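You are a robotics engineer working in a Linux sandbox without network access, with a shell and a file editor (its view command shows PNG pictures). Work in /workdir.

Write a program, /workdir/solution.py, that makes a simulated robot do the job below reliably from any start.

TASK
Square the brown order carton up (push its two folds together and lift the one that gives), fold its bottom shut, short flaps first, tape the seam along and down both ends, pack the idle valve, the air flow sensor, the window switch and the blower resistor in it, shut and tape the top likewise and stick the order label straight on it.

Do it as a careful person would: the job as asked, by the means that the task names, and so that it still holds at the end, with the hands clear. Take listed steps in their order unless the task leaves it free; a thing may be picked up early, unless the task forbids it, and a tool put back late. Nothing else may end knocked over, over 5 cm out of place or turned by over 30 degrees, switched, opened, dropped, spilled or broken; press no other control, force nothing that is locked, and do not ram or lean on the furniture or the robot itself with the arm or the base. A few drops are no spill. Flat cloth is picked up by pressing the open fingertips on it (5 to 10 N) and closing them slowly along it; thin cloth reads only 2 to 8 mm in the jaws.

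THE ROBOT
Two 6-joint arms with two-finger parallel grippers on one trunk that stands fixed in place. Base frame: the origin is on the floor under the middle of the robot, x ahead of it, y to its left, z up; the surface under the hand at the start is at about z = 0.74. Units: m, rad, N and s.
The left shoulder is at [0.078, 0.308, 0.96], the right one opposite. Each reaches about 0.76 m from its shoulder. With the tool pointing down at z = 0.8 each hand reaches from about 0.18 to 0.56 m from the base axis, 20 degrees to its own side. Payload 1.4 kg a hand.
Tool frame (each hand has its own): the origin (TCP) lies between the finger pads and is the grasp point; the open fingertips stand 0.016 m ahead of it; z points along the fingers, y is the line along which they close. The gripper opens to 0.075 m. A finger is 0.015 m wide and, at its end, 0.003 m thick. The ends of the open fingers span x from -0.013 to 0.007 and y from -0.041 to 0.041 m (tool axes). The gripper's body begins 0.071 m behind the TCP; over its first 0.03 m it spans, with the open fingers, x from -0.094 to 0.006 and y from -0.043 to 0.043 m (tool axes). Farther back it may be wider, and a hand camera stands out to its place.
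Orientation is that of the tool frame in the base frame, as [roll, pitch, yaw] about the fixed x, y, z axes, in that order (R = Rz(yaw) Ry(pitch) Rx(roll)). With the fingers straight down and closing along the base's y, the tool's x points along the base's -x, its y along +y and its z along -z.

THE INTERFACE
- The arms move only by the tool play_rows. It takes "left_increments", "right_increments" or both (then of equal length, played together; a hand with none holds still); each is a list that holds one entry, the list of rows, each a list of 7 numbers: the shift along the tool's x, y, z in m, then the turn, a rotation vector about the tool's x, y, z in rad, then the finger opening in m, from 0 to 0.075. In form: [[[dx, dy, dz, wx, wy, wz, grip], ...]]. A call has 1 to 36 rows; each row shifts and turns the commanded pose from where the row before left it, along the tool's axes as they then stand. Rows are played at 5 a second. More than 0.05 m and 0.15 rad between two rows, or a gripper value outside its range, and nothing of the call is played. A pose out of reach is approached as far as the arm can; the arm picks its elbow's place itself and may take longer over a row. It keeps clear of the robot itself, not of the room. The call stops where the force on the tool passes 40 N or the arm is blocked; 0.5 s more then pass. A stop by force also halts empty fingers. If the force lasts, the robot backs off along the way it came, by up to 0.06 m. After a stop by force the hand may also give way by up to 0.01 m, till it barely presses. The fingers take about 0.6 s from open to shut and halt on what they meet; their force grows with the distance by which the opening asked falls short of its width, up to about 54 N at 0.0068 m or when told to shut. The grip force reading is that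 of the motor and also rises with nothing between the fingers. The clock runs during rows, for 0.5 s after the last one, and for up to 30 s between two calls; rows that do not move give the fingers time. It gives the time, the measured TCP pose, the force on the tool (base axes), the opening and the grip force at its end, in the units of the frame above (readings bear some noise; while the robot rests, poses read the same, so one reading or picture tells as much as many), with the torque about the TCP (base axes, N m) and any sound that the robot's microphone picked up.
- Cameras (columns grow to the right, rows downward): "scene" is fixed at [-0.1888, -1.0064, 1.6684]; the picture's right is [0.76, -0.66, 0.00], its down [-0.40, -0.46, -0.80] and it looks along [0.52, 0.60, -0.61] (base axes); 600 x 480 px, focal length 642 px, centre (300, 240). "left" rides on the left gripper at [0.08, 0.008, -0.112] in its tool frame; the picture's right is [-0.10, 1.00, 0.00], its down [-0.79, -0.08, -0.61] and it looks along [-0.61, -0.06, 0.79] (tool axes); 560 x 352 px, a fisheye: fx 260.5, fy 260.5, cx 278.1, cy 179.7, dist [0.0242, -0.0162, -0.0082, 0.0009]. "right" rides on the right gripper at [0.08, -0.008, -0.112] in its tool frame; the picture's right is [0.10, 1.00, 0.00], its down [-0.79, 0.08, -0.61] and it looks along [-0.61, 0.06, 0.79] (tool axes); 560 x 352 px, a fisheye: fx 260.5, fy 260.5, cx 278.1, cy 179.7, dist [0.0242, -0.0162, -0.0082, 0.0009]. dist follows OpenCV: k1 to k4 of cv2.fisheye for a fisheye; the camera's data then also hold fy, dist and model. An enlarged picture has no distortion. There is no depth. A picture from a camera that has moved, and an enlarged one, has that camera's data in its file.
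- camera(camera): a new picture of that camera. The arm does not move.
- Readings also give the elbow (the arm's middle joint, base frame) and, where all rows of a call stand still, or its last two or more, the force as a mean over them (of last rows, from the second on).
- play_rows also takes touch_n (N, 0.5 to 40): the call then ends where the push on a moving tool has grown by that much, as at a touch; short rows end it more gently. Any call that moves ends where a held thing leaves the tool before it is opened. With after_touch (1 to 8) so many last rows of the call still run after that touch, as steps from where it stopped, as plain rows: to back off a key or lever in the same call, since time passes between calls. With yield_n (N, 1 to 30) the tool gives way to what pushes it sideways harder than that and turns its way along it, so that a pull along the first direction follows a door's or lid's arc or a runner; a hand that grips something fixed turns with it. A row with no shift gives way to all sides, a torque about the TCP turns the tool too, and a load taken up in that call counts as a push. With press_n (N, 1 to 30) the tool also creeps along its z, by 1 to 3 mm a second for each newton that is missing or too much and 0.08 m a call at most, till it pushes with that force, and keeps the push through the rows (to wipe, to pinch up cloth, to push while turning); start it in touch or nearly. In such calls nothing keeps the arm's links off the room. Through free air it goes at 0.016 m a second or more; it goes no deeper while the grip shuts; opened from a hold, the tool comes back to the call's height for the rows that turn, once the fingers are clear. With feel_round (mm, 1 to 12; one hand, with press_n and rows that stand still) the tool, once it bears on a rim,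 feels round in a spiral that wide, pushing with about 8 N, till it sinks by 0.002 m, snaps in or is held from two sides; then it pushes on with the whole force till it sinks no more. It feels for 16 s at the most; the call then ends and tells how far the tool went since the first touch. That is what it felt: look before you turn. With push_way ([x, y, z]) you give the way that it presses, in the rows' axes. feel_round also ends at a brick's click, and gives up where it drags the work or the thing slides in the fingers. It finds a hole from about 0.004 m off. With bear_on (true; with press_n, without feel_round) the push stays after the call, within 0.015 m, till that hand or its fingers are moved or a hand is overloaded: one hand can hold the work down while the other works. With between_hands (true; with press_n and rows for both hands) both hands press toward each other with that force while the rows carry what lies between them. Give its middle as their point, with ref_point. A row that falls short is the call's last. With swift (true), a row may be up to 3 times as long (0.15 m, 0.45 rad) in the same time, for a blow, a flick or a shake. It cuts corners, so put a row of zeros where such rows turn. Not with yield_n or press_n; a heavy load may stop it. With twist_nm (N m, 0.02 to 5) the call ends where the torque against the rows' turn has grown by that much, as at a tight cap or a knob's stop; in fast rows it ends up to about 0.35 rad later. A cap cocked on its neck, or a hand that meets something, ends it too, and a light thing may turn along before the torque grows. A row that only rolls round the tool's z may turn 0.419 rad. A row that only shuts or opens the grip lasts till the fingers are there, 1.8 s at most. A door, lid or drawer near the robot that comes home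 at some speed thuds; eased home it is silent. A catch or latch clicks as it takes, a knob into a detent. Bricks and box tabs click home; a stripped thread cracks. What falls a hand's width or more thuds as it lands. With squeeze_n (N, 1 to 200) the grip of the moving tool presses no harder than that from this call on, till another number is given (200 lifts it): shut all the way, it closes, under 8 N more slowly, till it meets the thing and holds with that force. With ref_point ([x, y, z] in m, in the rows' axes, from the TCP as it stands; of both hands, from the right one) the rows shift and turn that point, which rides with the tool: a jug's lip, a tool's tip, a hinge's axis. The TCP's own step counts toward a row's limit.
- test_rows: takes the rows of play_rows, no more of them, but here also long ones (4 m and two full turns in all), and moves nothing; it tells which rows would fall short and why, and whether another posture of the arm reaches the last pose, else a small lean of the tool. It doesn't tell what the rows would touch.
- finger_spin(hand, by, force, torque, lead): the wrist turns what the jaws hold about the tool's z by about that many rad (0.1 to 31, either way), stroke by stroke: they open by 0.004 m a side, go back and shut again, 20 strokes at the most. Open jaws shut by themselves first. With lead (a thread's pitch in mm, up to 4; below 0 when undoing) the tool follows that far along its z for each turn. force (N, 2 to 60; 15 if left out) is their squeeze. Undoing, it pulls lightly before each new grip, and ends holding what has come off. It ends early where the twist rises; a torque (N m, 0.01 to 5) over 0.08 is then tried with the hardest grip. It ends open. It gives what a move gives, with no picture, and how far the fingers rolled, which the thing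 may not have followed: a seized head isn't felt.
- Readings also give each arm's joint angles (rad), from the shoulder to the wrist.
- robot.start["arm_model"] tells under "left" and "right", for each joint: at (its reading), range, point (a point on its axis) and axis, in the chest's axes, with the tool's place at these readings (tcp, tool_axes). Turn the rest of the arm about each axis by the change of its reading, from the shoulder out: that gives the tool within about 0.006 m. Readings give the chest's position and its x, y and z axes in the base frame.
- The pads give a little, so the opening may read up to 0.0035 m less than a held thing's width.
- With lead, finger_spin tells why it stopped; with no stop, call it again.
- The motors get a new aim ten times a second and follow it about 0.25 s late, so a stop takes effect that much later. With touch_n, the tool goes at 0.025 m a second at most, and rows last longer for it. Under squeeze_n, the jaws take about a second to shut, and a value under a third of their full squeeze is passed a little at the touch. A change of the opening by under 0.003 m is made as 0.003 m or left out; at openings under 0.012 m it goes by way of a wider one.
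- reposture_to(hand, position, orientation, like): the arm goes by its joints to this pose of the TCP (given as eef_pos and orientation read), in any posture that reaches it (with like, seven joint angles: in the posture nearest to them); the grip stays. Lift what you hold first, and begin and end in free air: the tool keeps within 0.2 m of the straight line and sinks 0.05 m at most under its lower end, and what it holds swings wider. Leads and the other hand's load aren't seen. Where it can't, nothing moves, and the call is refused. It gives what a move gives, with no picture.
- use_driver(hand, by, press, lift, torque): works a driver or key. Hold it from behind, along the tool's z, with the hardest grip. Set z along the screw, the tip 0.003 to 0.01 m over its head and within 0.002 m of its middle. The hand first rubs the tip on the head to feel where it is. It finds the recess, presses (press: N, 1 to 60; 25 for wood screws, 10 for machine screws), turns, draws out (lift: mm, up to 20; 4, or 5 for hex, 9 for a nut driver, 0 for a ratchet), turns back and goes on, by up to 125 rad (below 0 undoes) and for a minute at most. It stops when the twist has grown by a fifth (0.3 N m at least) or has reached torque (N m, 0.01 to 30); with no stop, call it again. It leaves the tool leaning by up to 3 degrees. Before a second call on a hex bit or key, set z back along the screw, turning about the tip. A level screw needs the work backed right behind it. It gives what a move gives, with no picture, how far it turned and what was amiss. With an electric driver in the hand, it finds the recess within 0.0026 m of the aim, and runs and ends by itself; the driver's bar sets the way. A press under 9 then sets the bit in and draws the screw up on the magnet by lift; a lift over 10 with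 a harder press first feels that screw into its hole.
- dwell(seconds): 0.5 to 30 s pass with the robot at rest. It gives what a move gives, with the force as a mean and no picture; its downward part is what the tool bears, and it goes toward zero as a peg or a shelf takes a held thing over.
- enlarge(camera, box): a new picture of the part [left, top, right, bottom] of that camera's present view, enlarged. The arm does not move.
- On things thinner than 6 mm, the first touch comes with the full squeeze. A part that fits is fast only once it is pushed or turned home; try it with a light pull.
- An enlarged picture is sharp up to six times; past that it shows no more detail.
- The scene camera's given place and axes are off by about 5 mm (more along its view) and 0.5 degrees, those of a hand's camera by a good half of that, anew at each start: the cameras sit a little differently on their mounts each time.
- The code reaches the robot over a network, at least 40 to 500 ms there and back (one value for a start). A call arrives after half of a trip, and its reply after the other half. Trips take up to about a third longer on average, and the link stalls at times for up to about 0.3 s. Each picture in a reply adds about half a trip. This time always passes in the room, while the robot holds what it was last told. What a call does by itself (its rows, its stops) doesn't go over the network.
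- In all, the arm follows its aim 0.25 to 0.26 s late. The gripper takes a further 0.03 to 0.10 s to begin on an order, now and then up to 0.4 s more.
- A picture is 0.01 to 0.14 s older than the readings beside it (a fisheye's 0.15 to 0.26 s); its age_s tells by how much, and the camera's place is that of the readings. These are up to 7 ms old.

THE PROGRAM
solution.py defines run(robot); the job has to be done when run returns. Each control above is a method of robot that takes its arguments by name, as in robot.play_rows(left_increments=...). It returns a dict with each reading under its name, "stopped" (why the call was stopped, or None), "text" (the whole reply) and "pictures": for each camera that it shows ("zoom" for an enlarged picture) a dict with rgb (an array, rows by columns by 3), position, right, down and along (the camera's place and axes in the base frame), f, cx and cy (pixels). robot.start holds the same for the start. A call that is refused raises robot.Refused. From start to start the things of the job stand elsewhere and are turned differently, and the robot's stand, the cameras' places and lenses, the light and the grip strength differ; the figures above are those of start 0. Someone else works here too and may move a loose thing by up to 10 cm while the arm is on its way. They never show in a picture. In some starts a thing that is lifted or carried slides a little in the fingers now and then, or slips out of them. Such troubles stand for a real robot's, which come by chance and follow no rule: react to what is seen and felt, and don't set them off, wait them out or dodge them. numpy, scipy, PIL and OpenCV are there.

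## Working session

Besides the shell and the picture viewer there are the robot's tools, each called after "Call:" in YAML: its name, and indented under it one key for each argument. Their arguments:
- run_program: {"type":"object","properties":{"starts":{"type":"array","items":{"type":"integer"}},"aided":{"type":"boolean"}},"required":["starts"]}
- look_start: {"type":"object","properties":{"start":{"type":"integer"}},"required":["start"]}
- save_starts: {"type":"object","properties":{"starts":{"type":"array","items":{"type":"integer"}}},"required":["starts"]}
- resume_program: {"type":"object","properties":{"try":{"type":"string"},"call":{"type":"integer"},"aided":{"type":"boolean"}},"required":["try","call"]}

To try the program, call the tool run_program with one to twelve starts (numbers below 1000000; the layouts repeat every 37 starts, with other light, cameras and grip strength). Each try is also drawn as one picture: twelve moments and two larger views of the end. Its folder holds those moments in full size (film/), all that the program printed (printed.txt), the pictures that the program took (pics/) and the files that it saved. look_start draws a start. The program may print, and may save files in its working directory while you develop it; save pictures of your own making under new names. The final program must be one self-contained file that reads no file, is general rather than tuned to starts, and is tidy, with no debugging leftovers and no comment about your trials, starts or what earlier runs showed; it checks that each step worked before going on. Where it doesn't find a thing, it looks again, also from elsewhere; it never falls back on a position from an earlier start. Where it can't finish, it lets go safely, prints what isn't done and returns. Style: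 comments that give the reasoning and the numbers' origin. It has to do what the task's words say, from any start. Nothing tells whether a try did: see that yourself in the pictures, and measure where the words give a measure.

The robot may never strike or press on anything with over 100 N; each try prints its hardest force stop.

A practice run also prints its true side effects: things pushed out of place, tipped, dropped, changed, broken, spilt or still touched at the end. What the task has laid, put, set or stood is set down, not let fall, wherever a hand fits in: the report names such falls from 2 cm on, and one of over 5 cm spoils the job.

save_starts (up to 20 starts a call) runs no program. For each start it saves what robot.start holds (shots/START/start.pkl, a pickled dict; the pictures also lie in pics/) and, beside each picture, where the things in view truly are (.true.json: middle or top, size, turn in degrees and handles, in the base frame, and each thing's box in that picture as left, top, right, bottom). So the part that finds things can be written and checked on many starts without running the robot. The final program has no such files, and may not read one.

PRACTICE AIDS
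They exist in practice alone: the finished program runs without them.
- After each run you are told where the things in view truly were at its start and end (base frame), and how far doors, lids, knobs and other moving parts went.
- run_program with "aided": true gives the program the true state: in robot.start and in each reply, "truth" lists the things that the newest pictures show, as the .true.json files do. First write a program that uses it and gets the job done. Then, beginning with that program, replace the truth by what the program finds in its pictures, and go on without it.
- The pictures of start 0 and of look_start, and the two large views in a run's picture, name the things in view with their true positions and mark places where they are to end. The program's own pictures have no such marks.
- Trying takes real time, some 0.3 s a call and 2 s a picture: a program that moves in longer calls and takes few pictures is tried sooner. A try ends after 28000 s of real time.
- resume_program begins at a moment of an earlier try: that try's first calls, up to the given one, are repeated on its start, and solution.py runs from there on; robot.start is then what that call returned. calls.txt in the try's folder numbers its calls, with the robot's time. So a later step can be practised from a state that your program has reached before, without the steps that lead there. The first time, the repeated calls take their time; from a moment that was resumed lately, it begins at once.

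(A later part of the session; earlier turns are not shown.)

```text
truly, at the end (base frame, m): brown order carton middle [0.5, -0.085, 0.79], turned 163.0 degrees; order label middle [0.506, -0.043, 0.842], turned -106.0 degrees; brown order carton right top flap middle [0.449, 0.02, 0.837], turned to 89.9 degrees (shut 90.0, open 0.0); brown order carton right wall middle [0.407, 0.033, 0.79], turned to 89.8 degrees (shut 90.0, open 0.0); brown order carton back top flap middle [0.536, 0.04, 0.841], turned to 89.8 degrees (shut 90.0, open 0.0)
truly, parts that move: brown order carton left bottom flap turns from 90 (shut) to 0 (open) degrees: 0 at the start, -1.2 to 157.2 on the way, 89.7 at the end; brown order carton front bottom flap turns from 90 (shut) to 0 (open) degrees: 0 at the start, -3.9 to 90.3 on the way, 90 at the end; brown order carton left wall turns from 90 (shut) to 0 (open) degrees: 2 at the start, 2 to 135 on the way, 89.8 at the end; brown order carton left top flap turns from 90 (shut) to 0 (open) degrees: 0 at the start, 0 to 155.1 on the way, 90.3 at the end; brown order carton front top flap turns from 90 (shut) to 0 (open) degrees: 0 at the start, -3 to 90.3 on the way, 90.2 at the end; brown order carton back bottom flap turns from 90 (shut) to 0 (open) degrees: 0 at the start, -9.2 to 90.5 on the way, 90 at the end; brown order carton back wall turns from 90 (shut) to 0 (open) degrees: 178 at the start, 45 to 178 on the way, 90.2 at the end; brown order carton right bottom flap turns from 90 (shut) to 0 (open) degrees: -0 at the start, -0 to 118.7 on the way, 89.7 at the end
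DONE 13

start 128: the program crashed; ended at 813 s after 387 calls; force stops 0; side effects: air flow sensor was let fall 5 cm into its place; picture: runs/105_start128/film.png
truly, at the start (base frame, m): brown order carton middle [0.366, -0.083, 0.742], turned -74.0 degrees; idle valve middle [0.588, 0.187, 0.758], turned -16.0 degrees; brown order carton inside top [0.323, -0.096, 0.829], turned -74.0 degrees; air flow sensor middle [0.303, 0.08, 0.753], turned 30.0 degrees; window switch middle [0.339, 0.28, 0.756], turned 52.0 degrees; blower resistor middle [0.248, 0.209, 0.755], turned 161.0 degrees; order label middle [0.464, 0.338, 0.815], turned -104.0 degrees; brown order carton left bottom flap middle [0.27, -0.074, 0.749], turned to 0.0 degrees (shut 90.0, open 0.0); label feeder middle [0.489, 0.331, 0.778], turned -104.0 degrees; brown order carton front bottom flap middle [0.275, -0.109, 0.742], turned to 0.0 degrees (shut 90.0, open 0.0); brown order carton left wall middle [0.356, -0.05, 0.749], turned to 2.0 degrees (shut 90.0, open 0.0); brown order carton left top flap middle [0.443, -0.025, 0.749], turned to 0.0 degrees (shut 90.0, open 0.0); brown order carton back bottom flap middle [0.321, -0.272, 0.752], turned to 0.0 degrees (shut 90.0, open 0.0); brown order carton front top flap middle [0.456, -0.058, 0.742], turned to 0.0 degrees (shut 90.0, open 0.0); brown order carton back wall middle [0.412, -0.247, 0.752], turned to 178.0 degrees (shut 90.0, open 0.0); brown order carton right bottom flap middle [0.335, -0.305, 0.745], turned to -0.0 degrees (shut 90.0, open 0.0)
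truly, at the end (base frame, m): brown order carton middle [0.566, -0.056, 0.793], turned -40.0 degrees; idle valve middle [0.588, 0.187, 0.758], turned -16.0 degrees; air flow sensor middle [0.301, 0.079, 0.753], turned 41.0 degrees; window switch middle [0.339, 0.28, 0.756], turned 52.0 degrees; blower resistor middle [0.216, 0.251, 0.755], turned 165.0 degrees; order label middle [0.464, 0.338, 0.815], turned -104.0 degrees; brown order carton left wall middle [0.418, -0.045, 0.793], turned to 89.0 degrees (shut 90.0, open 0.0); brown order carton left top flap middle [0.418, -0.045, 0.883], turned to -0.0 degrees (shut 90.0, open 0.0); brown order carton left bottom flap middle [0.451, -0.072, 0.746], turned to 89.9 degrees (shut 90.0, open 0.0); brown order carton front bottom flap middle [0.538, -0.089, 0.742], turned to 90.2 degrees (shut 90.0, open 0.0); brown order carton front top flap middle [0.566, -0.056, 0.886], turned to 0.7 degrees (shut 90.0, open 0.0); brown order carton back bottom flap middle [0.484, -0.158, 0.742], turned to 90.2 degrees (shut 90.0, open 0.0); brown order carton back wall middle [0.456, -0.191, 0.793], turned to 91.0 degrees (shut 90.0, open 0.0); brown order carton back top flap middle [0.457, -0.191, 0.886], turned to 0.4 degrees (shut 90.0, open 0.0); label feeder middle [0.489, 0.331, 0.778], turned -104.0 degrees; brown order carton right bottom flap middle [0.571, -0.174, 0.746], turned to 89.9 degrees (shut 90.0, open 0.0)
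truly, parts that move: brown order carton left bottom flap turns from 90 (shut) to 0 (open) degrees: 0 at the start, 0 to 119.5 on the way, 89.9 at the end; brown order carton front bottom flap turns from 90 (shut) to 0 (open) degrees: 0 at the start, -4 to 90.3 on the way, 90.2 at the end; brown order carton left wall turns from 90 (shut) to 0 (open) degrees: 2 at the start, 2 to 135 on the way, 89 at the end; brown order carton left top flap turns from 90 (shut) to 0 (open) degrees: 0 at the start, 0 to 0 on the way, -0 at the end; brown order carton back bottom flap turns from 90 (shut) to 0 (open) degrees: 0 at the start, -7.8 to 90.3 on the way, 90.2 at the end; brown order carton front top flap turns from 90 (shut) to 0 (open) degrees: 0 at the start, 0 to 2.8 on the way, 0.7 at the end; brown order carton back wall turns from 90 (shut) to 0 (open) degrees: 178 at the start, 45 to 178 on the way, 91 at the end; brown order carton right bottom flap turns from 90 (shut) to 0 (open) degrees: -0 at the start, -0.2 to 156.8 on the way, 89.9 at the end
FAILED step 7 a thing has slipped out of the jaws
Traceback (most recent call last):
  File "solution.py", line 2801, in run
    g.let_go(); DRY or box_true(g)
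    ~~~~~~~~^^
  File "solution.py", line 663, in let_go
    self.set_grip(side, min(arm.gap + 0.02, OPEN) if arm.gap > 0.001 else 0, push={side: 0 * Z})
    ~~~~~~~~~~~~~^^^^^^^^^^^^^^^^^^^^^^^^^^^^^^^^^^^^^^^^^^^^^^^^^^^^^^^^^^^^^^^^^^^^^^^^^^^^^^^
  File "solution.py", line 348, in set_grip
    self.stay([side], rows, grip={side: opening}, **options)
    ~~~~~~~~~^^^^^^^^^^^^^^^^^^^^^^^^^^^^^^^^^^^^^^^^^^^^^^^
  File "solution.py", line 345, in stay
    self.play({side: [self.arm[side].q] * rows for side in sides}, **options)
    ~~~~~~~~~^^^^^^^^^^^^^^^^^^^^^^^^^^^^^^^^^^^^^^^^^^^^^^^^^^^^^^^^^^^^^^^^
  File "solution.py", line 325, in play
    raise Missed("a thing has slipped out of the jaws")
<run_path>.Missed: a thing has slipped out of the jaws

start 129: the program ran to its end; ended at 1684 s after 733 calls; force stops 0; side effects: none; picture: runs/105_start129/film.png
truly, at the start (base frame, m): brown order carton middle [0.475, -0.268, 0.748], turned -96.0 degrees; idle valve middle [0.535, -0.014, 0.765], turned -106.0 degrees; brown order carton inside top [0.43, -0.263, 0.835], turned -96.0 degrees; air flow sensor middle [0.41, -0.035, 0.76], turned 12.0 degrees; window switch middle [0.506, 0.133, 0.762], turned 132.0 degrees; blower resistor middle [0.595, 0.093, 0.762], turned -104.0 degrees; order label middle [0.696, -0.081, 0.822], turned -94.0 degrees; brown order carton left bottom flap middle [0.389, -0.223, 0.755], turned to 0.0 degrees (shut 90.0, open 0.0); brown order carton front bottom flap middle [0.381, -0.258, 0.748], turned to 0.0 degrees (shut 90.0, open 0.0); brown order carton left wall middle [0.478, -0.233, 0.755], turned to 2.0 degrees (shut 90.0, open 0.0); brown order carton back bottom flap middle [0.364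, -0.427, 0.758], turned to 0.0 degrees (shut 90.0, open 0.0); brown order carton left top flap middle [0.568, -0.242, 0.755], turned to 0.0 degrees (shut 90.0, open 0.0); brown order carton back wall middle [0.457, -0.437, 0.758], turned to 178.0 degrees (shut 90.0, open 0.0); brown order carton front top flap middle [0.568, -0.277, 0.748], turned to 0.0 degrees (shut 90.0, open 0.0); brown order carton back top flap middle [0.55, -0.446, 0.758], turned to 0.0 degrees (shut 90.0, open 0.0)
truly, at the end (base frame, m): brown order carton middle [0.534, -0.146, 0.799], turned -38.0 degrees; order label middle [0.51, -0.176, 0.851], turned -126.0 degrees; brown order carton back top flap middle [0.451, -0.247, 0.85], turned to 90.1 degrees (shut 90.0, open 0.0); brown order carton back wall middle [0.425, -0.281, 0.799], turned to 89.0 degrees (shut 90.0, open 0.0); brown order carton left top flap middle [0.417, -0.166, 0.846], turned to 90.0 degrees (shut 90.0, open 0.0); red tape gun middle [0.424, -0.63, 0.776], turned 10.0 degrees; brown order carton right top flap middle [0.542, -0.261, 0.846], turned to 90.0 degrees (shut 90.0, open 0.0)
truly, parts that move: brown order carton left bottom flap turns from 90 (shut) to 0 (open) degrees: 0 at the start, 0 to 119.2 on the way, 89.7 at the end; brown order carton front bottom flap turns from 90 (shut) to 0 (open) degrees: 0 at the start, -4.2 to 90.5 on the way, 90 at the end; brown order carton left wall turns from 90 (shut) to 0 (open) degrees: 2 at the start, 2 to 135 on the way, 91 at the end; brown order carton back bottom flap turns from 90 (shut) to 0 (open) degrees: 0 at the start, -7.8 to 90.3 on the way, 90 at the end; brown order carton left top flap turns from 90 (shut) to 0 (open) degrees: 0 at the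 start, 0 to 115.9 on the way, 90 at the end; brown order carton back wall turns from 90 (shut) to 0 (open) degrees: 178 at the start, 45 to 178 on the way, 89 at the end; brown order carton front top flap turns from 90 (shut) to 0 (open) degrees: 0 at the start, -5.3 to 90.3 on the way, 90.2 at the end; brown order carton back top flap turns from 90 (shut) to 0 (open) degrees: 0 at the start, -3.3 to 90.5 on the way, 90.1 at the end
DONE 13

start 130: the program ran to its end; ended at 1895 s after 879 calls; force stops 0; side effects: none; picture: runs/105_start130/film.png
truly, at the start (base frame, m): brown order carton middle [0.523, -0.104, 0.74], turned -87.0 degrees; idle valve middle [0.42, 0.23, 0.756], turned 153.0 degrees; brown order carton inside top [0.479, -0.106, 0.827], turned -87.0 degrees; air flow sensor middle [0.307, 0.01, 0.751], turned 21.0 degrees; window switch middle [0.438, 0.136, 0.754], turned -154.0 degrees; blower resistor middle [0.316, 0.128, 0.753], turned 31.0 degrees; order label middle [0.625, 0.144, 0.813], turned -74.0 degrees; brown order carton front bottom flap middle [0.43, -0.109, 0.74], turned to 0.0 degrees (shut 90.0, open 0.0); brown order carton left bottom flap middle [0.432, -0.073, 0.747], turned to 0.0 degrees (shut 90.0, open 0.0); brown order carton back bottom flap middle [0.438, -0.278, 0.75], turned to 0.0 degrees (shut 90.0, open 0.0); brown order carton right bottom flap middle [0.444, -0.313, 0.743], turned to -0.0 degrees (shut 90.0, open 0.0); brown order carton left wall middle [0.522, -0.069, 0.747], turned to 2.0 degrees (shut 90.0, open 0.0); brown order carton back wall middle [0.532, -0.274, 0.75], turned to 178.0 degrees (shut 90.0, open 0.0); brown order carton right wall middle [0.534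, -0.309, 0.743], turned to 2.0 degrees (shut 90.0, open 0.0); brown order carton front top flap middle [0.617, -0.099, 0.74], turned to 0.0 degrees (shut 90.0, open 0.0); brown order carton left top flap middle [0.612, -0.064, 0.747], turned to 0.0 degrees (shut 90.0, open 0.0)
truly, at the end (base frame, m): brown order carton middle [0.512, -0.162, 0.791], turned -58.0 degrees; order label middle [0.402, -0.234, 0.843], turned -149.0 degrees; brown order carton back top flap middle [0.402, -0.232, 0.841], turned to 90.2 degrees (shut 90.0, open 0.0); brown order carton right top flap middle [0.479, -0.276, 0.833], turned to 96.4 degrees (shut 90.0, open 0.0); brown order carton back wall middle [0.365, -0.255, 0.791], turned to 91.0 degrees (shut 90.0, open 0.0); brown order carton right wall middle [0.502, -0.312, 0.791], turned to 89.0 degrees (shut 90.0, open 0.0); brown order carton front top flap middle [0.475, -0.184, 0.841], turned to 90.2 degrees (shut 90.0, open 0.0); red tape gun middle [0.478, -0.569, 0.767], turned 6.0 degrees; brown order carton left top flap middle [0.398, -0.141, 0.837], turned to 89.9 degrees (shut 90.0, open 0.0)
truly, parts that move: brown order carton front bottom flap turns from 90 (shut) to 0 (open) degrees: 0 at the start, -5.3 to 90.4 on the way, 90 at the end; brown order carton left bottom flap turns from 90 (shut) to 0 (open) degrees: 0 at the start, 0 to 122.2 on the way, 89.7 at the end; brown order carton back bottom flap turns from 90 (shut) to 0 (open) degrees: 0 at the start, -18.4 to 90.3 on the way, 90 at the end; brown order carton right bottom flap turns from 90 (shut) to 0 (open) degrees: -0 at the start, -1.4 to 156.8 on the way, 89.7 at the end; brown order carton left wall turns from 90 (shut) to 0 (open) degrees: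 2 at the start, 2 to 135 on the way, 89 at the end; brown order carton back wall turns from 90 (shut) to 0 (open) degrees: 178 at the start, 45 to 178 on the way, 91 at the end; brown order carton right wall turns from 90 (shut) to 0 (open) degrees: 2 at the start, 2 to 135 on the way, 89 at the end; brown order carton front top flap turns from 90 (shut) to 0 (open) degrees: 0 at the start, -0.7 to 90.3 on the way, 90.2 at the end
DONE 13

start 131: the program crashed; ended at 941 s after 420 calls; force stops 0; side effects: wj idle valve was dropped, not set down; idle valve was let fall 6 cm into its place; picture: runs/105_start131/film.png
truly, at the start (base frame, m): brown order carton middle [0.519, -0.246, 0.733], turned -87.0 degrees; idle valve middle [0.554, 0.025, 0.749], turned 127.0 degrees; brown order carton inside top [0.475, -0.248, 0.82], turned -87.0 degrees; air flow sensor middle [0.643, 0.179, 0.744], turned -126.0 degrees; window switch middle [0.443, 0.12, 0.747], turned -14.0 degrees; blower resistor middle [0.409, 0.038, 0.746], turned -79.0 degrees; order label middle [0.734, 0.016, 0.807], turned -127.0 degrees; brown order carton left bottom flap middle [0.428, -0.215, 0.74], turned to 0.0 degrees (shut 90.0, open 0.0); brown order carton front bottom flap middle [0.426, -0.251, 0.733], turned to 0.0 degrees (shut 90.0, open 0.0); brown order carton left wall middle [0.518, -0.211, 0.74], turned to 2.0 degrees (shut 90.0, open 0.0); brown order carton back bottom flap middle [0.434, -0.42, 0.743], turned to 0.0 degrees (shut 90.0, open 0.0); brown order carton left top flap middle [0.607, -0.206, 0.74], turned to 0.0 degrees (shut 90.0, open 0.0); brown order carton right bottom flap middle [0.44, -0.455, 0.736], turned to -0.0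 degrees (shut 90.0, open 0.0); brown order carton front top flap middle [0.613, -0.241, 0.733], turned to 0.0 degrees (shut 90.0, open 0.0); brown order carton back wall middle [0.528, -0.416, 0.743], turned to 178.0 degrees (shut 90.0, open 0.0); brown order carton back top flap middle [0.622, -0.411, 0.743], turned to 0.0 degrees (shut 90.0, open 0.0)
truly, at the end (base frame, m): brown order carton middle [0.554, -0.151, 0.784], turned -51.0 degrees; idle valve middle [0.465, 0.071, 0.749], turned 108.0 degrees; air flow sensor middle [0.643, 0.179, 0.744], turned -126.0 degrees; order label middle [0.734, 0.016, 0.807], turned -127.0 degrees; brown order carton left top flap middle [0.411, -0.114, 0.874], turned to 0.0 degrees (shut 90.0, open 0.0); brown order carton left wall middle [0.411, -0.114, 0.784], turned to 88.2 degrees (shut 90.0, open 0.0); brown order carton front top flap middle [0.553, -0.151, 0.878], turned to 0.3 degrees (shut 90.0, open 0.0); label feeder middle [0.755, 0.0, 0.769], turned -127.0 degrees; brown order carton back top flap middle [0.422, -0.265, 0.878], turned to -0.4 degrees (shut 90.0, open 0.0); brown order carton back wall middle [0.423, -0.265, 0.784], turned to 91.8 degrees (shut 90.0, open 0.0); brown order carton right bottom flap middle [0.537, -0.269, 0.737], turned to 89.9 degrees (shut 90.0, open 0.0); brown order carton right top flap middle [0.566, -0.302, 0.874], turned to -0.0 degrees (shut 90.0, open 0.0); brown order carton right wall middle [0.565, -0.302, 0.784], turned to 88.2 degrees (shut 90.0, open 0.0)
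truly, parts that move: brown order carton left bottom flap turns from 90 (shut) to 0 (open) degrees: 0 at the start, 0 to 117 on the way, 89.9 at the end; brown order carton front bottom flap turns from 90 (shut) to 0 (open) degrees: 0 at the start, -3.3 to 90.5 on the way, 90.1 at the end; brown order carton left wall turns from 90 (shut) to 0 (open) degrees: 2 at the start, 2 to 135 on the way, 88.2 at the end; brown order carton back bottom flap turns from 90 (shut) to 0 (open) degrees: 0 at the start, -7.9 to 90.3 on the way, 90.2 at the end; brown order carton left top flap turns from 90 (shut) to 0 (open) degrees: 0 at the start, 0 to 0 on the way, 0 at the end; brown order carton right bottom flap turns from 90 (shut) to 0 (open) degrees: -0 at the start, -1.3 to 157.3 on the way, 89.9 at the end; brown order carton front top flap turns from 90 (shut) to 0 (open) degrees: 0 at the start, -0.8 to 2.3 on the way, 0.3 at the end; brown order carton back wall turns from 90 (shut) to 0 (open) degrees: 178 at the start, 45 to 178 on the way, 91.8 at the end
FAILED step 7 a thing has slipped out of the jaws
Traceback (most recent call last):
  File "solution.py", line 2801, in run
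    g.let_go(); DRY or box_true(g)
    ~~~~~~~~^^
  File "solution.py", line 663, in let_go
    self.set_grip(side, min(arm.gap + 0.02, OPEN) if arm.gap > 0.001 else 0, push={side: 0 * Z})
    ~~~~~~~~~~~~~^^^^^^^^^^^^^^^^^^^^^^^^^^^^^^^^^^^^^^^^^^^^^^^^^^^^^^^^^^^^^^^^^^^^^^^^^^^^^^^
  File "solution.py", line 348, in set_grip
    self.stay([side], rows, grip={side: opening}, **options)
    ~~~~~~~~~^^^^^^^^^^^^^^^^^^^^^^^^^^^^^^^^^^^^^^^^^^^^^^^
  File "solution.py", line 345, in stay
    self.play({side: [self.arm[side].q] * rows for side in sides}, **options)
    ~~~~~~~~~^^^^^^^^^^^^^^^^^^^^^^^^^^^^^^^^^^^^^^^^^^^^^^^^^^^^^^^^^^^^^^^^
  File "solution.py", line 325, in play
    raise Missed("a thing has slipped out of the jaws")
<run_path>.Missed: a thing has slipped out of the jaws

start 132: the program ran to its end; ended at 1556 s after 596 calls; force stops 0; side effects: none; picture: runs/105_start132/film.png
truly, at the start (base frame, m): brown order carton middle [0.349, -0.233, 0.748], turned -82.0 degrees; idle valve middle [0.349, 0.17, 0.764], turned -19.0 degrees; brown order carton inside top [0.304, -0.239, 0.834], turned -82.0 degrees; air flow sensor middle [0.427, -0.008, 0.759], turned 25.0 degrees; window switch middle [0.324, -0.001, 0.761], turned 105.0 degrees; blower resistor middle [0.457, 0.177, 0.761], turned 77.0 degrees; order label middle [0.581, 0.056, 0.821], turned -90.0 degrees; brown order carton left wall middle [0.344, -0.198, 0.755], turned to 2.0 degrees (shut 90.0, open 0.0); brown order carton left bottom flap middle [0.255, -0.211, 0.755], turned to 0.0 degrees (shut 90.0, open 0.0); brown order carton front bottom flap middle [0.256, -0.247, 0.748], turned to 0.0 degrees (shut 90.0, open 0.0); brown order carton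 left top flap middle [0.433, -0.185, 0.755], turned to 0.0 degrees (shut 90.0, open 0.0); brown order carton front top flap middle [0.441, -0.22, 0.748], turned to 0.0 degrees (shut 90.0, open 0.0); brown order carton back wall middle [0.373, -0.401, 0.758], turned to 178.0 degrees (shut 90.0, open 0.0); brown order carton back bottom flap middle [0.28, -0.415, 0.758], turned to 0.0 degrees (shut 90.0, open 0.0); brown order carton back top flap middle [0.466, -0.388, 0.758], turned to 0.0 degrees (shut 90.0, open 0.0); leaflet middle [0.71, -0.271, 0.879], turned -87.0 degrees
truly, at the end (base frame, m): brown order carton middle [0.486, -0.232, 0.798], turned -54.0 degrees; window switch middle [0.452, -0.272, 0.767], turned -51.0 degrees; blower resistor middle [0.41, -0.205, 0.768], turned -65.0 degrees; order label middle [0.581, 0.056, 0.821], turned -90.0 degrees; brown order carton back top flap middle [0.344, -0.334, 0.892], turned to -0.5 degrees (shut 90.0, open 0.0); brown order carton right top flap middle [0.461, -0.347, 0.845], turned to 89.8 degrees (shut 90.0, open 0.0); brown order carton back wall middle [0.344, -0.334, 0.798], turned to 90.1 degrees (shut 90.0, open 0.0); brown order carton left top flap middle [0.365, -0.214, 0.868], turned to 58.0 degrees (shut 90.0, open 0.0); brown order carton front top flap middle [0.486, -0.232, 0.892], turned to -1.4 degrees (shut 90.0, open 0.0); brown order carton right wall middle [0.486, -0.382, 0.798], turned to 89.9 degrees (shut 90.0, open 0.0)
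truly, parts that move: brown order carton left wall turns from 90 (shut) to 0 (open) degrees: 2 at the start, 2 to 135 on the way, 89.9 at the end; brown order carton left bottom flap turns from 90 (shut) to 0 (open) degrees: 0 at the start, 0 to 118 on the way, 89.7 at the end; brown order carton front bottom flap turns from 90 (shut) to 0 (open) degrees: 0 at the start, -3.8 to 90.4 on the way, 90 at the end; brown order carton left top flap turns from 90 (shut) to 0 (open) degrees: 0 at the start, 0 to 108.4 on the way, 58 at the end; brown order carton front top flap turns from 90 (shut) to 0 (open) degrees: 0 at the start, -1.4 to 10.2 on the way, -1.4 at the end; brown order carton back wall turns from 90 (shut) to 0 (open) degrees: 178 at the start, 45 to 178 on the way, 90.1 at the end; brown order carton back bottom flap turns from 90 (shut) to 0 (open) degrees: 0 at the start, -27.5 to 90.3 on the way, 90 at the end; brown order carton back top flap turns from 90 (shut) to 0 (open) degrees: 0 at the start, -4.5 to 6.8 on the way, -0.5 at the end
FAILED step 8 the carton cannot be brought within reach

start 133: the program ran to its end; ended at 1709 s after 783 calls; force stops 0; side effects: none; picture: runs/105_start133/film.png
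truly, at the start (base frame, m): brown order carton middle [0.395, -0.124, 0.735], turned -78.0 degrees; idle valve middle [0.5, 0.14, 0.751], turned -129.0 degrees; brown order carton inside top [0.352, -0.134, 0.822], turned -78.0 degrees; air flow sensor middle [0.336, 0.143, 0.746], turned -90.0 degrees; window switch middle [0.269, 0.275, 0.749], turned 55.0 degrees; blower resistor middle [0.437, 0.235, 0.748], turned -71.0 degrees; order label middle [0.617, 0.082, 0.808], turned -79.0 degrees; brown order carton left bottom flap middle [0.3, -0.109, 0.742], turned to 0.0 degrees (shut 90.0, open 0.0); brown order carton front bottom flap middle [0.303, -0.144, 0.735], turned to 0.0 degrees (shut 90.0, open 0.0); brown order carton left wall middle [0.388, -0.09, 0.742], turned to 2.0 degrees (shut 90.0, open 0.0); brown order carton left top flap middle [0.476, -0.071, 0.742], turned to 0.0 degrees (shut 90.0, open 0.0); brown order carton front top flap middle [0.487, -0.104, 0.735], turned to 0.0 degrees (shut 90.0, open 0.0); brown order carton back bottom flap middle [0.339, -0.31, 0.745], turned to 0.0 degrees (shut 90.0, open 0.0); brown order carton back wall middle [0.431, -0.29, 0.745], turned to 178.0 degrees (shut 90.0, open 0.0); brown order carton right bottom flap middle [0.35, -0.344, 0.738], turned to -0.0 degrees (shut 90.0, open 0.0); brown order carton right wall middle [0.438, -0.325, 0.738], turned to 2.0 degrees (shut 90.0, open 0.0)
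truly, at the end (base frame, m): brown order carton middle [0.536, -0.109, 0.786], turned -49.0 degrees; order label middle [0.504, -0.136, 0.838], turned -140.0 degrees; brown order carton back top flap middle [0.438, -0.195, 0.836], turned to 90.1 degrees (shut 90.0, open 0.0); brown order carton back wall middle [0.405, -0.224, 0.786], turned to 90.5 degrees (shut 90.0, open 0.0)
truly, parts that move: brown order carton left bottom flap turns from 90 (shut) to 0 (open) degrees: 0 at the start, 0 to 119.6 on the way, 89.7 at the end; brown order carton front bottom flap turns from 90 (shut) to 0 (open) degrees: 0 at the start, -5.4 to 90.4 on the way, 90 at the end; brown order carton left wall turns from 90 (shut) to 0 (open) degrees: 2 at the start, 2 to 135 on the way, 89.5 at the end; brown order carton left top flap turns from 90 (shut) to 0 (open) degrees: 0 at the start, 0 to 116 on the way, 90 at the end; brown order carton front top flap turns from 90 (shut) to 0 (open) degrees: 0 at the start, -4.6 to 90.3 on the way, 90.3 at the end; brown order carton back bottom flap turns from 90 (shut) to 0 (open) degrees: 0 at the start, -17 to 90.3 on the way, 90 at the end; brown order carton back wall turns from 90 (shut) to 0 (open) degrees: 178 at the start, 45 to 178 on the way, 90.5 at the end; brown order carton right bottom flap turns from 90 (shut) to 0 (open) degrees: -0 at the start, -1.2 to 155.9 on the way, 89.7 at the end
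DONE 13

start 134: the program ran to its end; ended at 1876 s after 923 calls; force stops 0; side effects: none; picture: runs/105_start134/film.png
truly, at the start (base frame, m): brown order carton middle [0.437, -0.13, 0.75], turned 2.0 degrees; idle valve middle [0.369, 0.198, 0.766], turned 168.0 degrees; brown order carton inside top [0.438, -0.174, 0.836], turned 2.0 degrees; air flow sensor middle [0.323, 0.104, 0.761], turned -137.0 degrees; window switch middle [0.492, 0.129, 0.763], turned -70.0 degrees; blower resistor middle [0.48, 0.249, 0.763], turned -179.0 degrees; order label middle [0.602, 0.204, 0.823], turned -74.0 degrees; brown order carton left wall middle [0.402, -0.131, 0.757], turned to 2.0 degrees (shut 90.0, open 0.0); brown order carton left bottom flap middle [0.405, -0.221, 0.757], turned to 0.0 degrees (shut 90.0, open 0.0); brown order carton left top flap middle [0.399, -0.041, 0.757], turned to 0.0 degrees (shut 90.0, open 0.0); brown order carton front bottom flap middle [0.44, -0.224, 0.75], turned to 0.0 degrees (shut 90.0, open 0.0); brown order carton front top flap middle [0.434, -0.036, 0.75], turned to 0.0 degrees (shut 90.0, open 0.0); brown order carton back wall middle [0.607, -0.124, 0.759], turned to 178.0 degrees (shut 90.0, open 0.0); brown order carton back bottom flap middle [0.61, -0.218, 0.759], turned to 0.0 degrees (shut 90.0, open 0.0); brown order carton back top flap middle [0.603, -0.03, 0.759], turned to 0.0 degrees (shut 90.0, open 0.0); brown order carton right top flap middle [0.639, -0.033, 0.753], turned to -0.0 degrees (shut 90.0, open 0.0)
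truly, at the end (base frame, m): brown order carton middle [0.543, -0.09, 0.8], turned -44.0 degrees; order label middle [0.456, -0.185, 0.853], turned -134.0 degrees; brown order carton back top flap middle [0.448, -0.181, 0.851], turned to 90.2 degrees (shut 90.0, open 0.0); brown order carton back wall middle [0.419, -0.212, 0.8], turned to 87.9 degrees (shut 90.0, open 0.0)
truly, parts that move: brown order carton left wall turns from 90 (shut) to 0 (open) degrees: 2 at the start, 2 to 131.2 on the way, 92.1 at the end; brown order carton left bottom flap turns from 90 (shut) to 0 (open) degrees: 0 at the start, 0 to 126.5 on the way, 89.7 at the end; brown order carton left top flap turns from 90 (shut) to 0 (open) degrees: 0 at the start, 0 to 116.6 on the way, 89.9 at the end; brown order carton front bottom flap turns from 90 (shut) to 0 (open) degrees: 0 at the start, -7.9 to 90.5 on the way, 90 at the end; brown order carton front top flap turns from 90 (shut) to 0 (open) degrees: 0 at the start, -3.5 to 90.3 on the way, 90.1 at the end; brown order carton back wall turns from 90 (shut) to 0 (open) degrees: 178 at the start, 48.8 to 178 on the way, 87.9 at the end; brown order carton back bottom flap turns from 90 (shut) to 0 (open) degrees: 0 at the start, -17.5 to 90.3 on the way, 90 at the end; brown order carton back top flap turns from 90 (shut) to 0 (open) degrees: 0 at the start, -3.5 to 90.5 on the way, 90.2 at the end
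DONE 13

start 135: the program ran to its end; ended at 2078 s after 851 calls; force stops 0; side effects: none; picture: runs/105_start135/film.png
truly, at the start (base frame, m): brown order carton middle [0.518, -0.235, 0.75], turned -88.0 degrees; idle valve middle [0.561, 0.025, 0.766], turned -164.0 degrees; brown order carton inside top [0.473, -0.236, 0.837], turned -88.0 degrees; air flow sensor middle [0.472, 0.066, 0.761], turned 61.0 degrees; window switch middle [0.508, 0.189, 0.764], turned 120.0 degrees; blower resistor middle [0.726, 0.162, 0.763], turned -56.0 degrees; order label middle [0.705, -0.009, 0.823], turned -88.0 degrees; brown order carton left bottom flap middle [0.427, -0.203, 0.757], turned to 0.0 degrees (shut 90.0, open 0.0); brown order carton front bottom flap middle [0.424, -0.238, 0.75], turned to 0.0 degrees (shut 90.0, open 0.0); brown order carton left wall middle [0.517, -0.2, 0.757], turned to 2.0 degrees (shut 90.0, open 0.0); brown order carton back bottom flap middle [0.43, -0.408, 0.76], turned to 0.0 degrees (shut 90.0, open 0.0); brown order carton back wall middle [0.524, -0.405, 0.76], turned to 178.0 degrees (shut 90.0, open 0.0); brown order carton left top flap middle [0.607, -0.197, 0.757], turned to 0.0 degrees (shut 90.0, open 0.0); brown order carton front top flap middle [0.612, -0.232, 0.75], turned to 0.0 degrees (shut 90.0, open 0.0); brown order carton back top flap middle [0.617, -0.402, 0.76], turned to 0.0 degrees (shut 90.0, open 0.0); red tape gun middle [0.474, -0.599, 0.777], turned -2.0 degrees
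truly, at the end (base frame, m): brown order carton middle [0.549, -0.142, 0.801], turned -54.0 degrees; order label middle [0.515, -0.174, 0.853], turned -145.0 degrees; brown order carton back top flap middle [0.446, -0.221, 0.851], turned to 90.1 degrees (shut 90.0, open 0.0); brown order carton back wall middle [0.411, -0.247, 0.801], turned to 91.1 degrees (shut 90.0, open 0.0); brown order carton right top flap middle [0.526, -0.258, 0.844], turned to 94.6 degrees (shut 90.0, open 0.0)
truly, parts that move: brown order carton left bottom flap turns from 90 (shut) to 0 (open) degrees: 0 at the start, 0 to 120 on the way, 89.7 at the end; brown order carton front bottom flap turns from 90 (shut) to 0 (open) degrees: 0 at the start, -3.9 to 90.5 on the way, 90 at the end; brown order carton left wall turns from 90 (shut) to 0 (open) degrees: 2 at the start, 2 to 135 on the way, 88.9 at the end; brown order carton back bottom flap turns from 90 (shut) to 0 (open) degrees: 0 at the start, -7.2 to 90.3 on the way, 90 at the end; brown order carton back wall turns from 90 (shut) to 0 (open) degrees: 178 at the start, 45 to 178 on the way, 91.1 at the end; brown order carton left top flap turns from 90 (shut) to 0 (open) degrees: 0 at the start, 0 to 124.1 on the way, 89.9 at the end; brown order carton front top flap turns from 90 (shut) to 0 (open) degrees: 0 at the start, -2.1 to 90.3 on the way, 90.1 at the end; brown order carton back top flap turns from 90 (shut) to 0 (open) degrees: 0 at the start, -3.4 to 90.4 on the way, 90.1 at the end
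DONE 13
```

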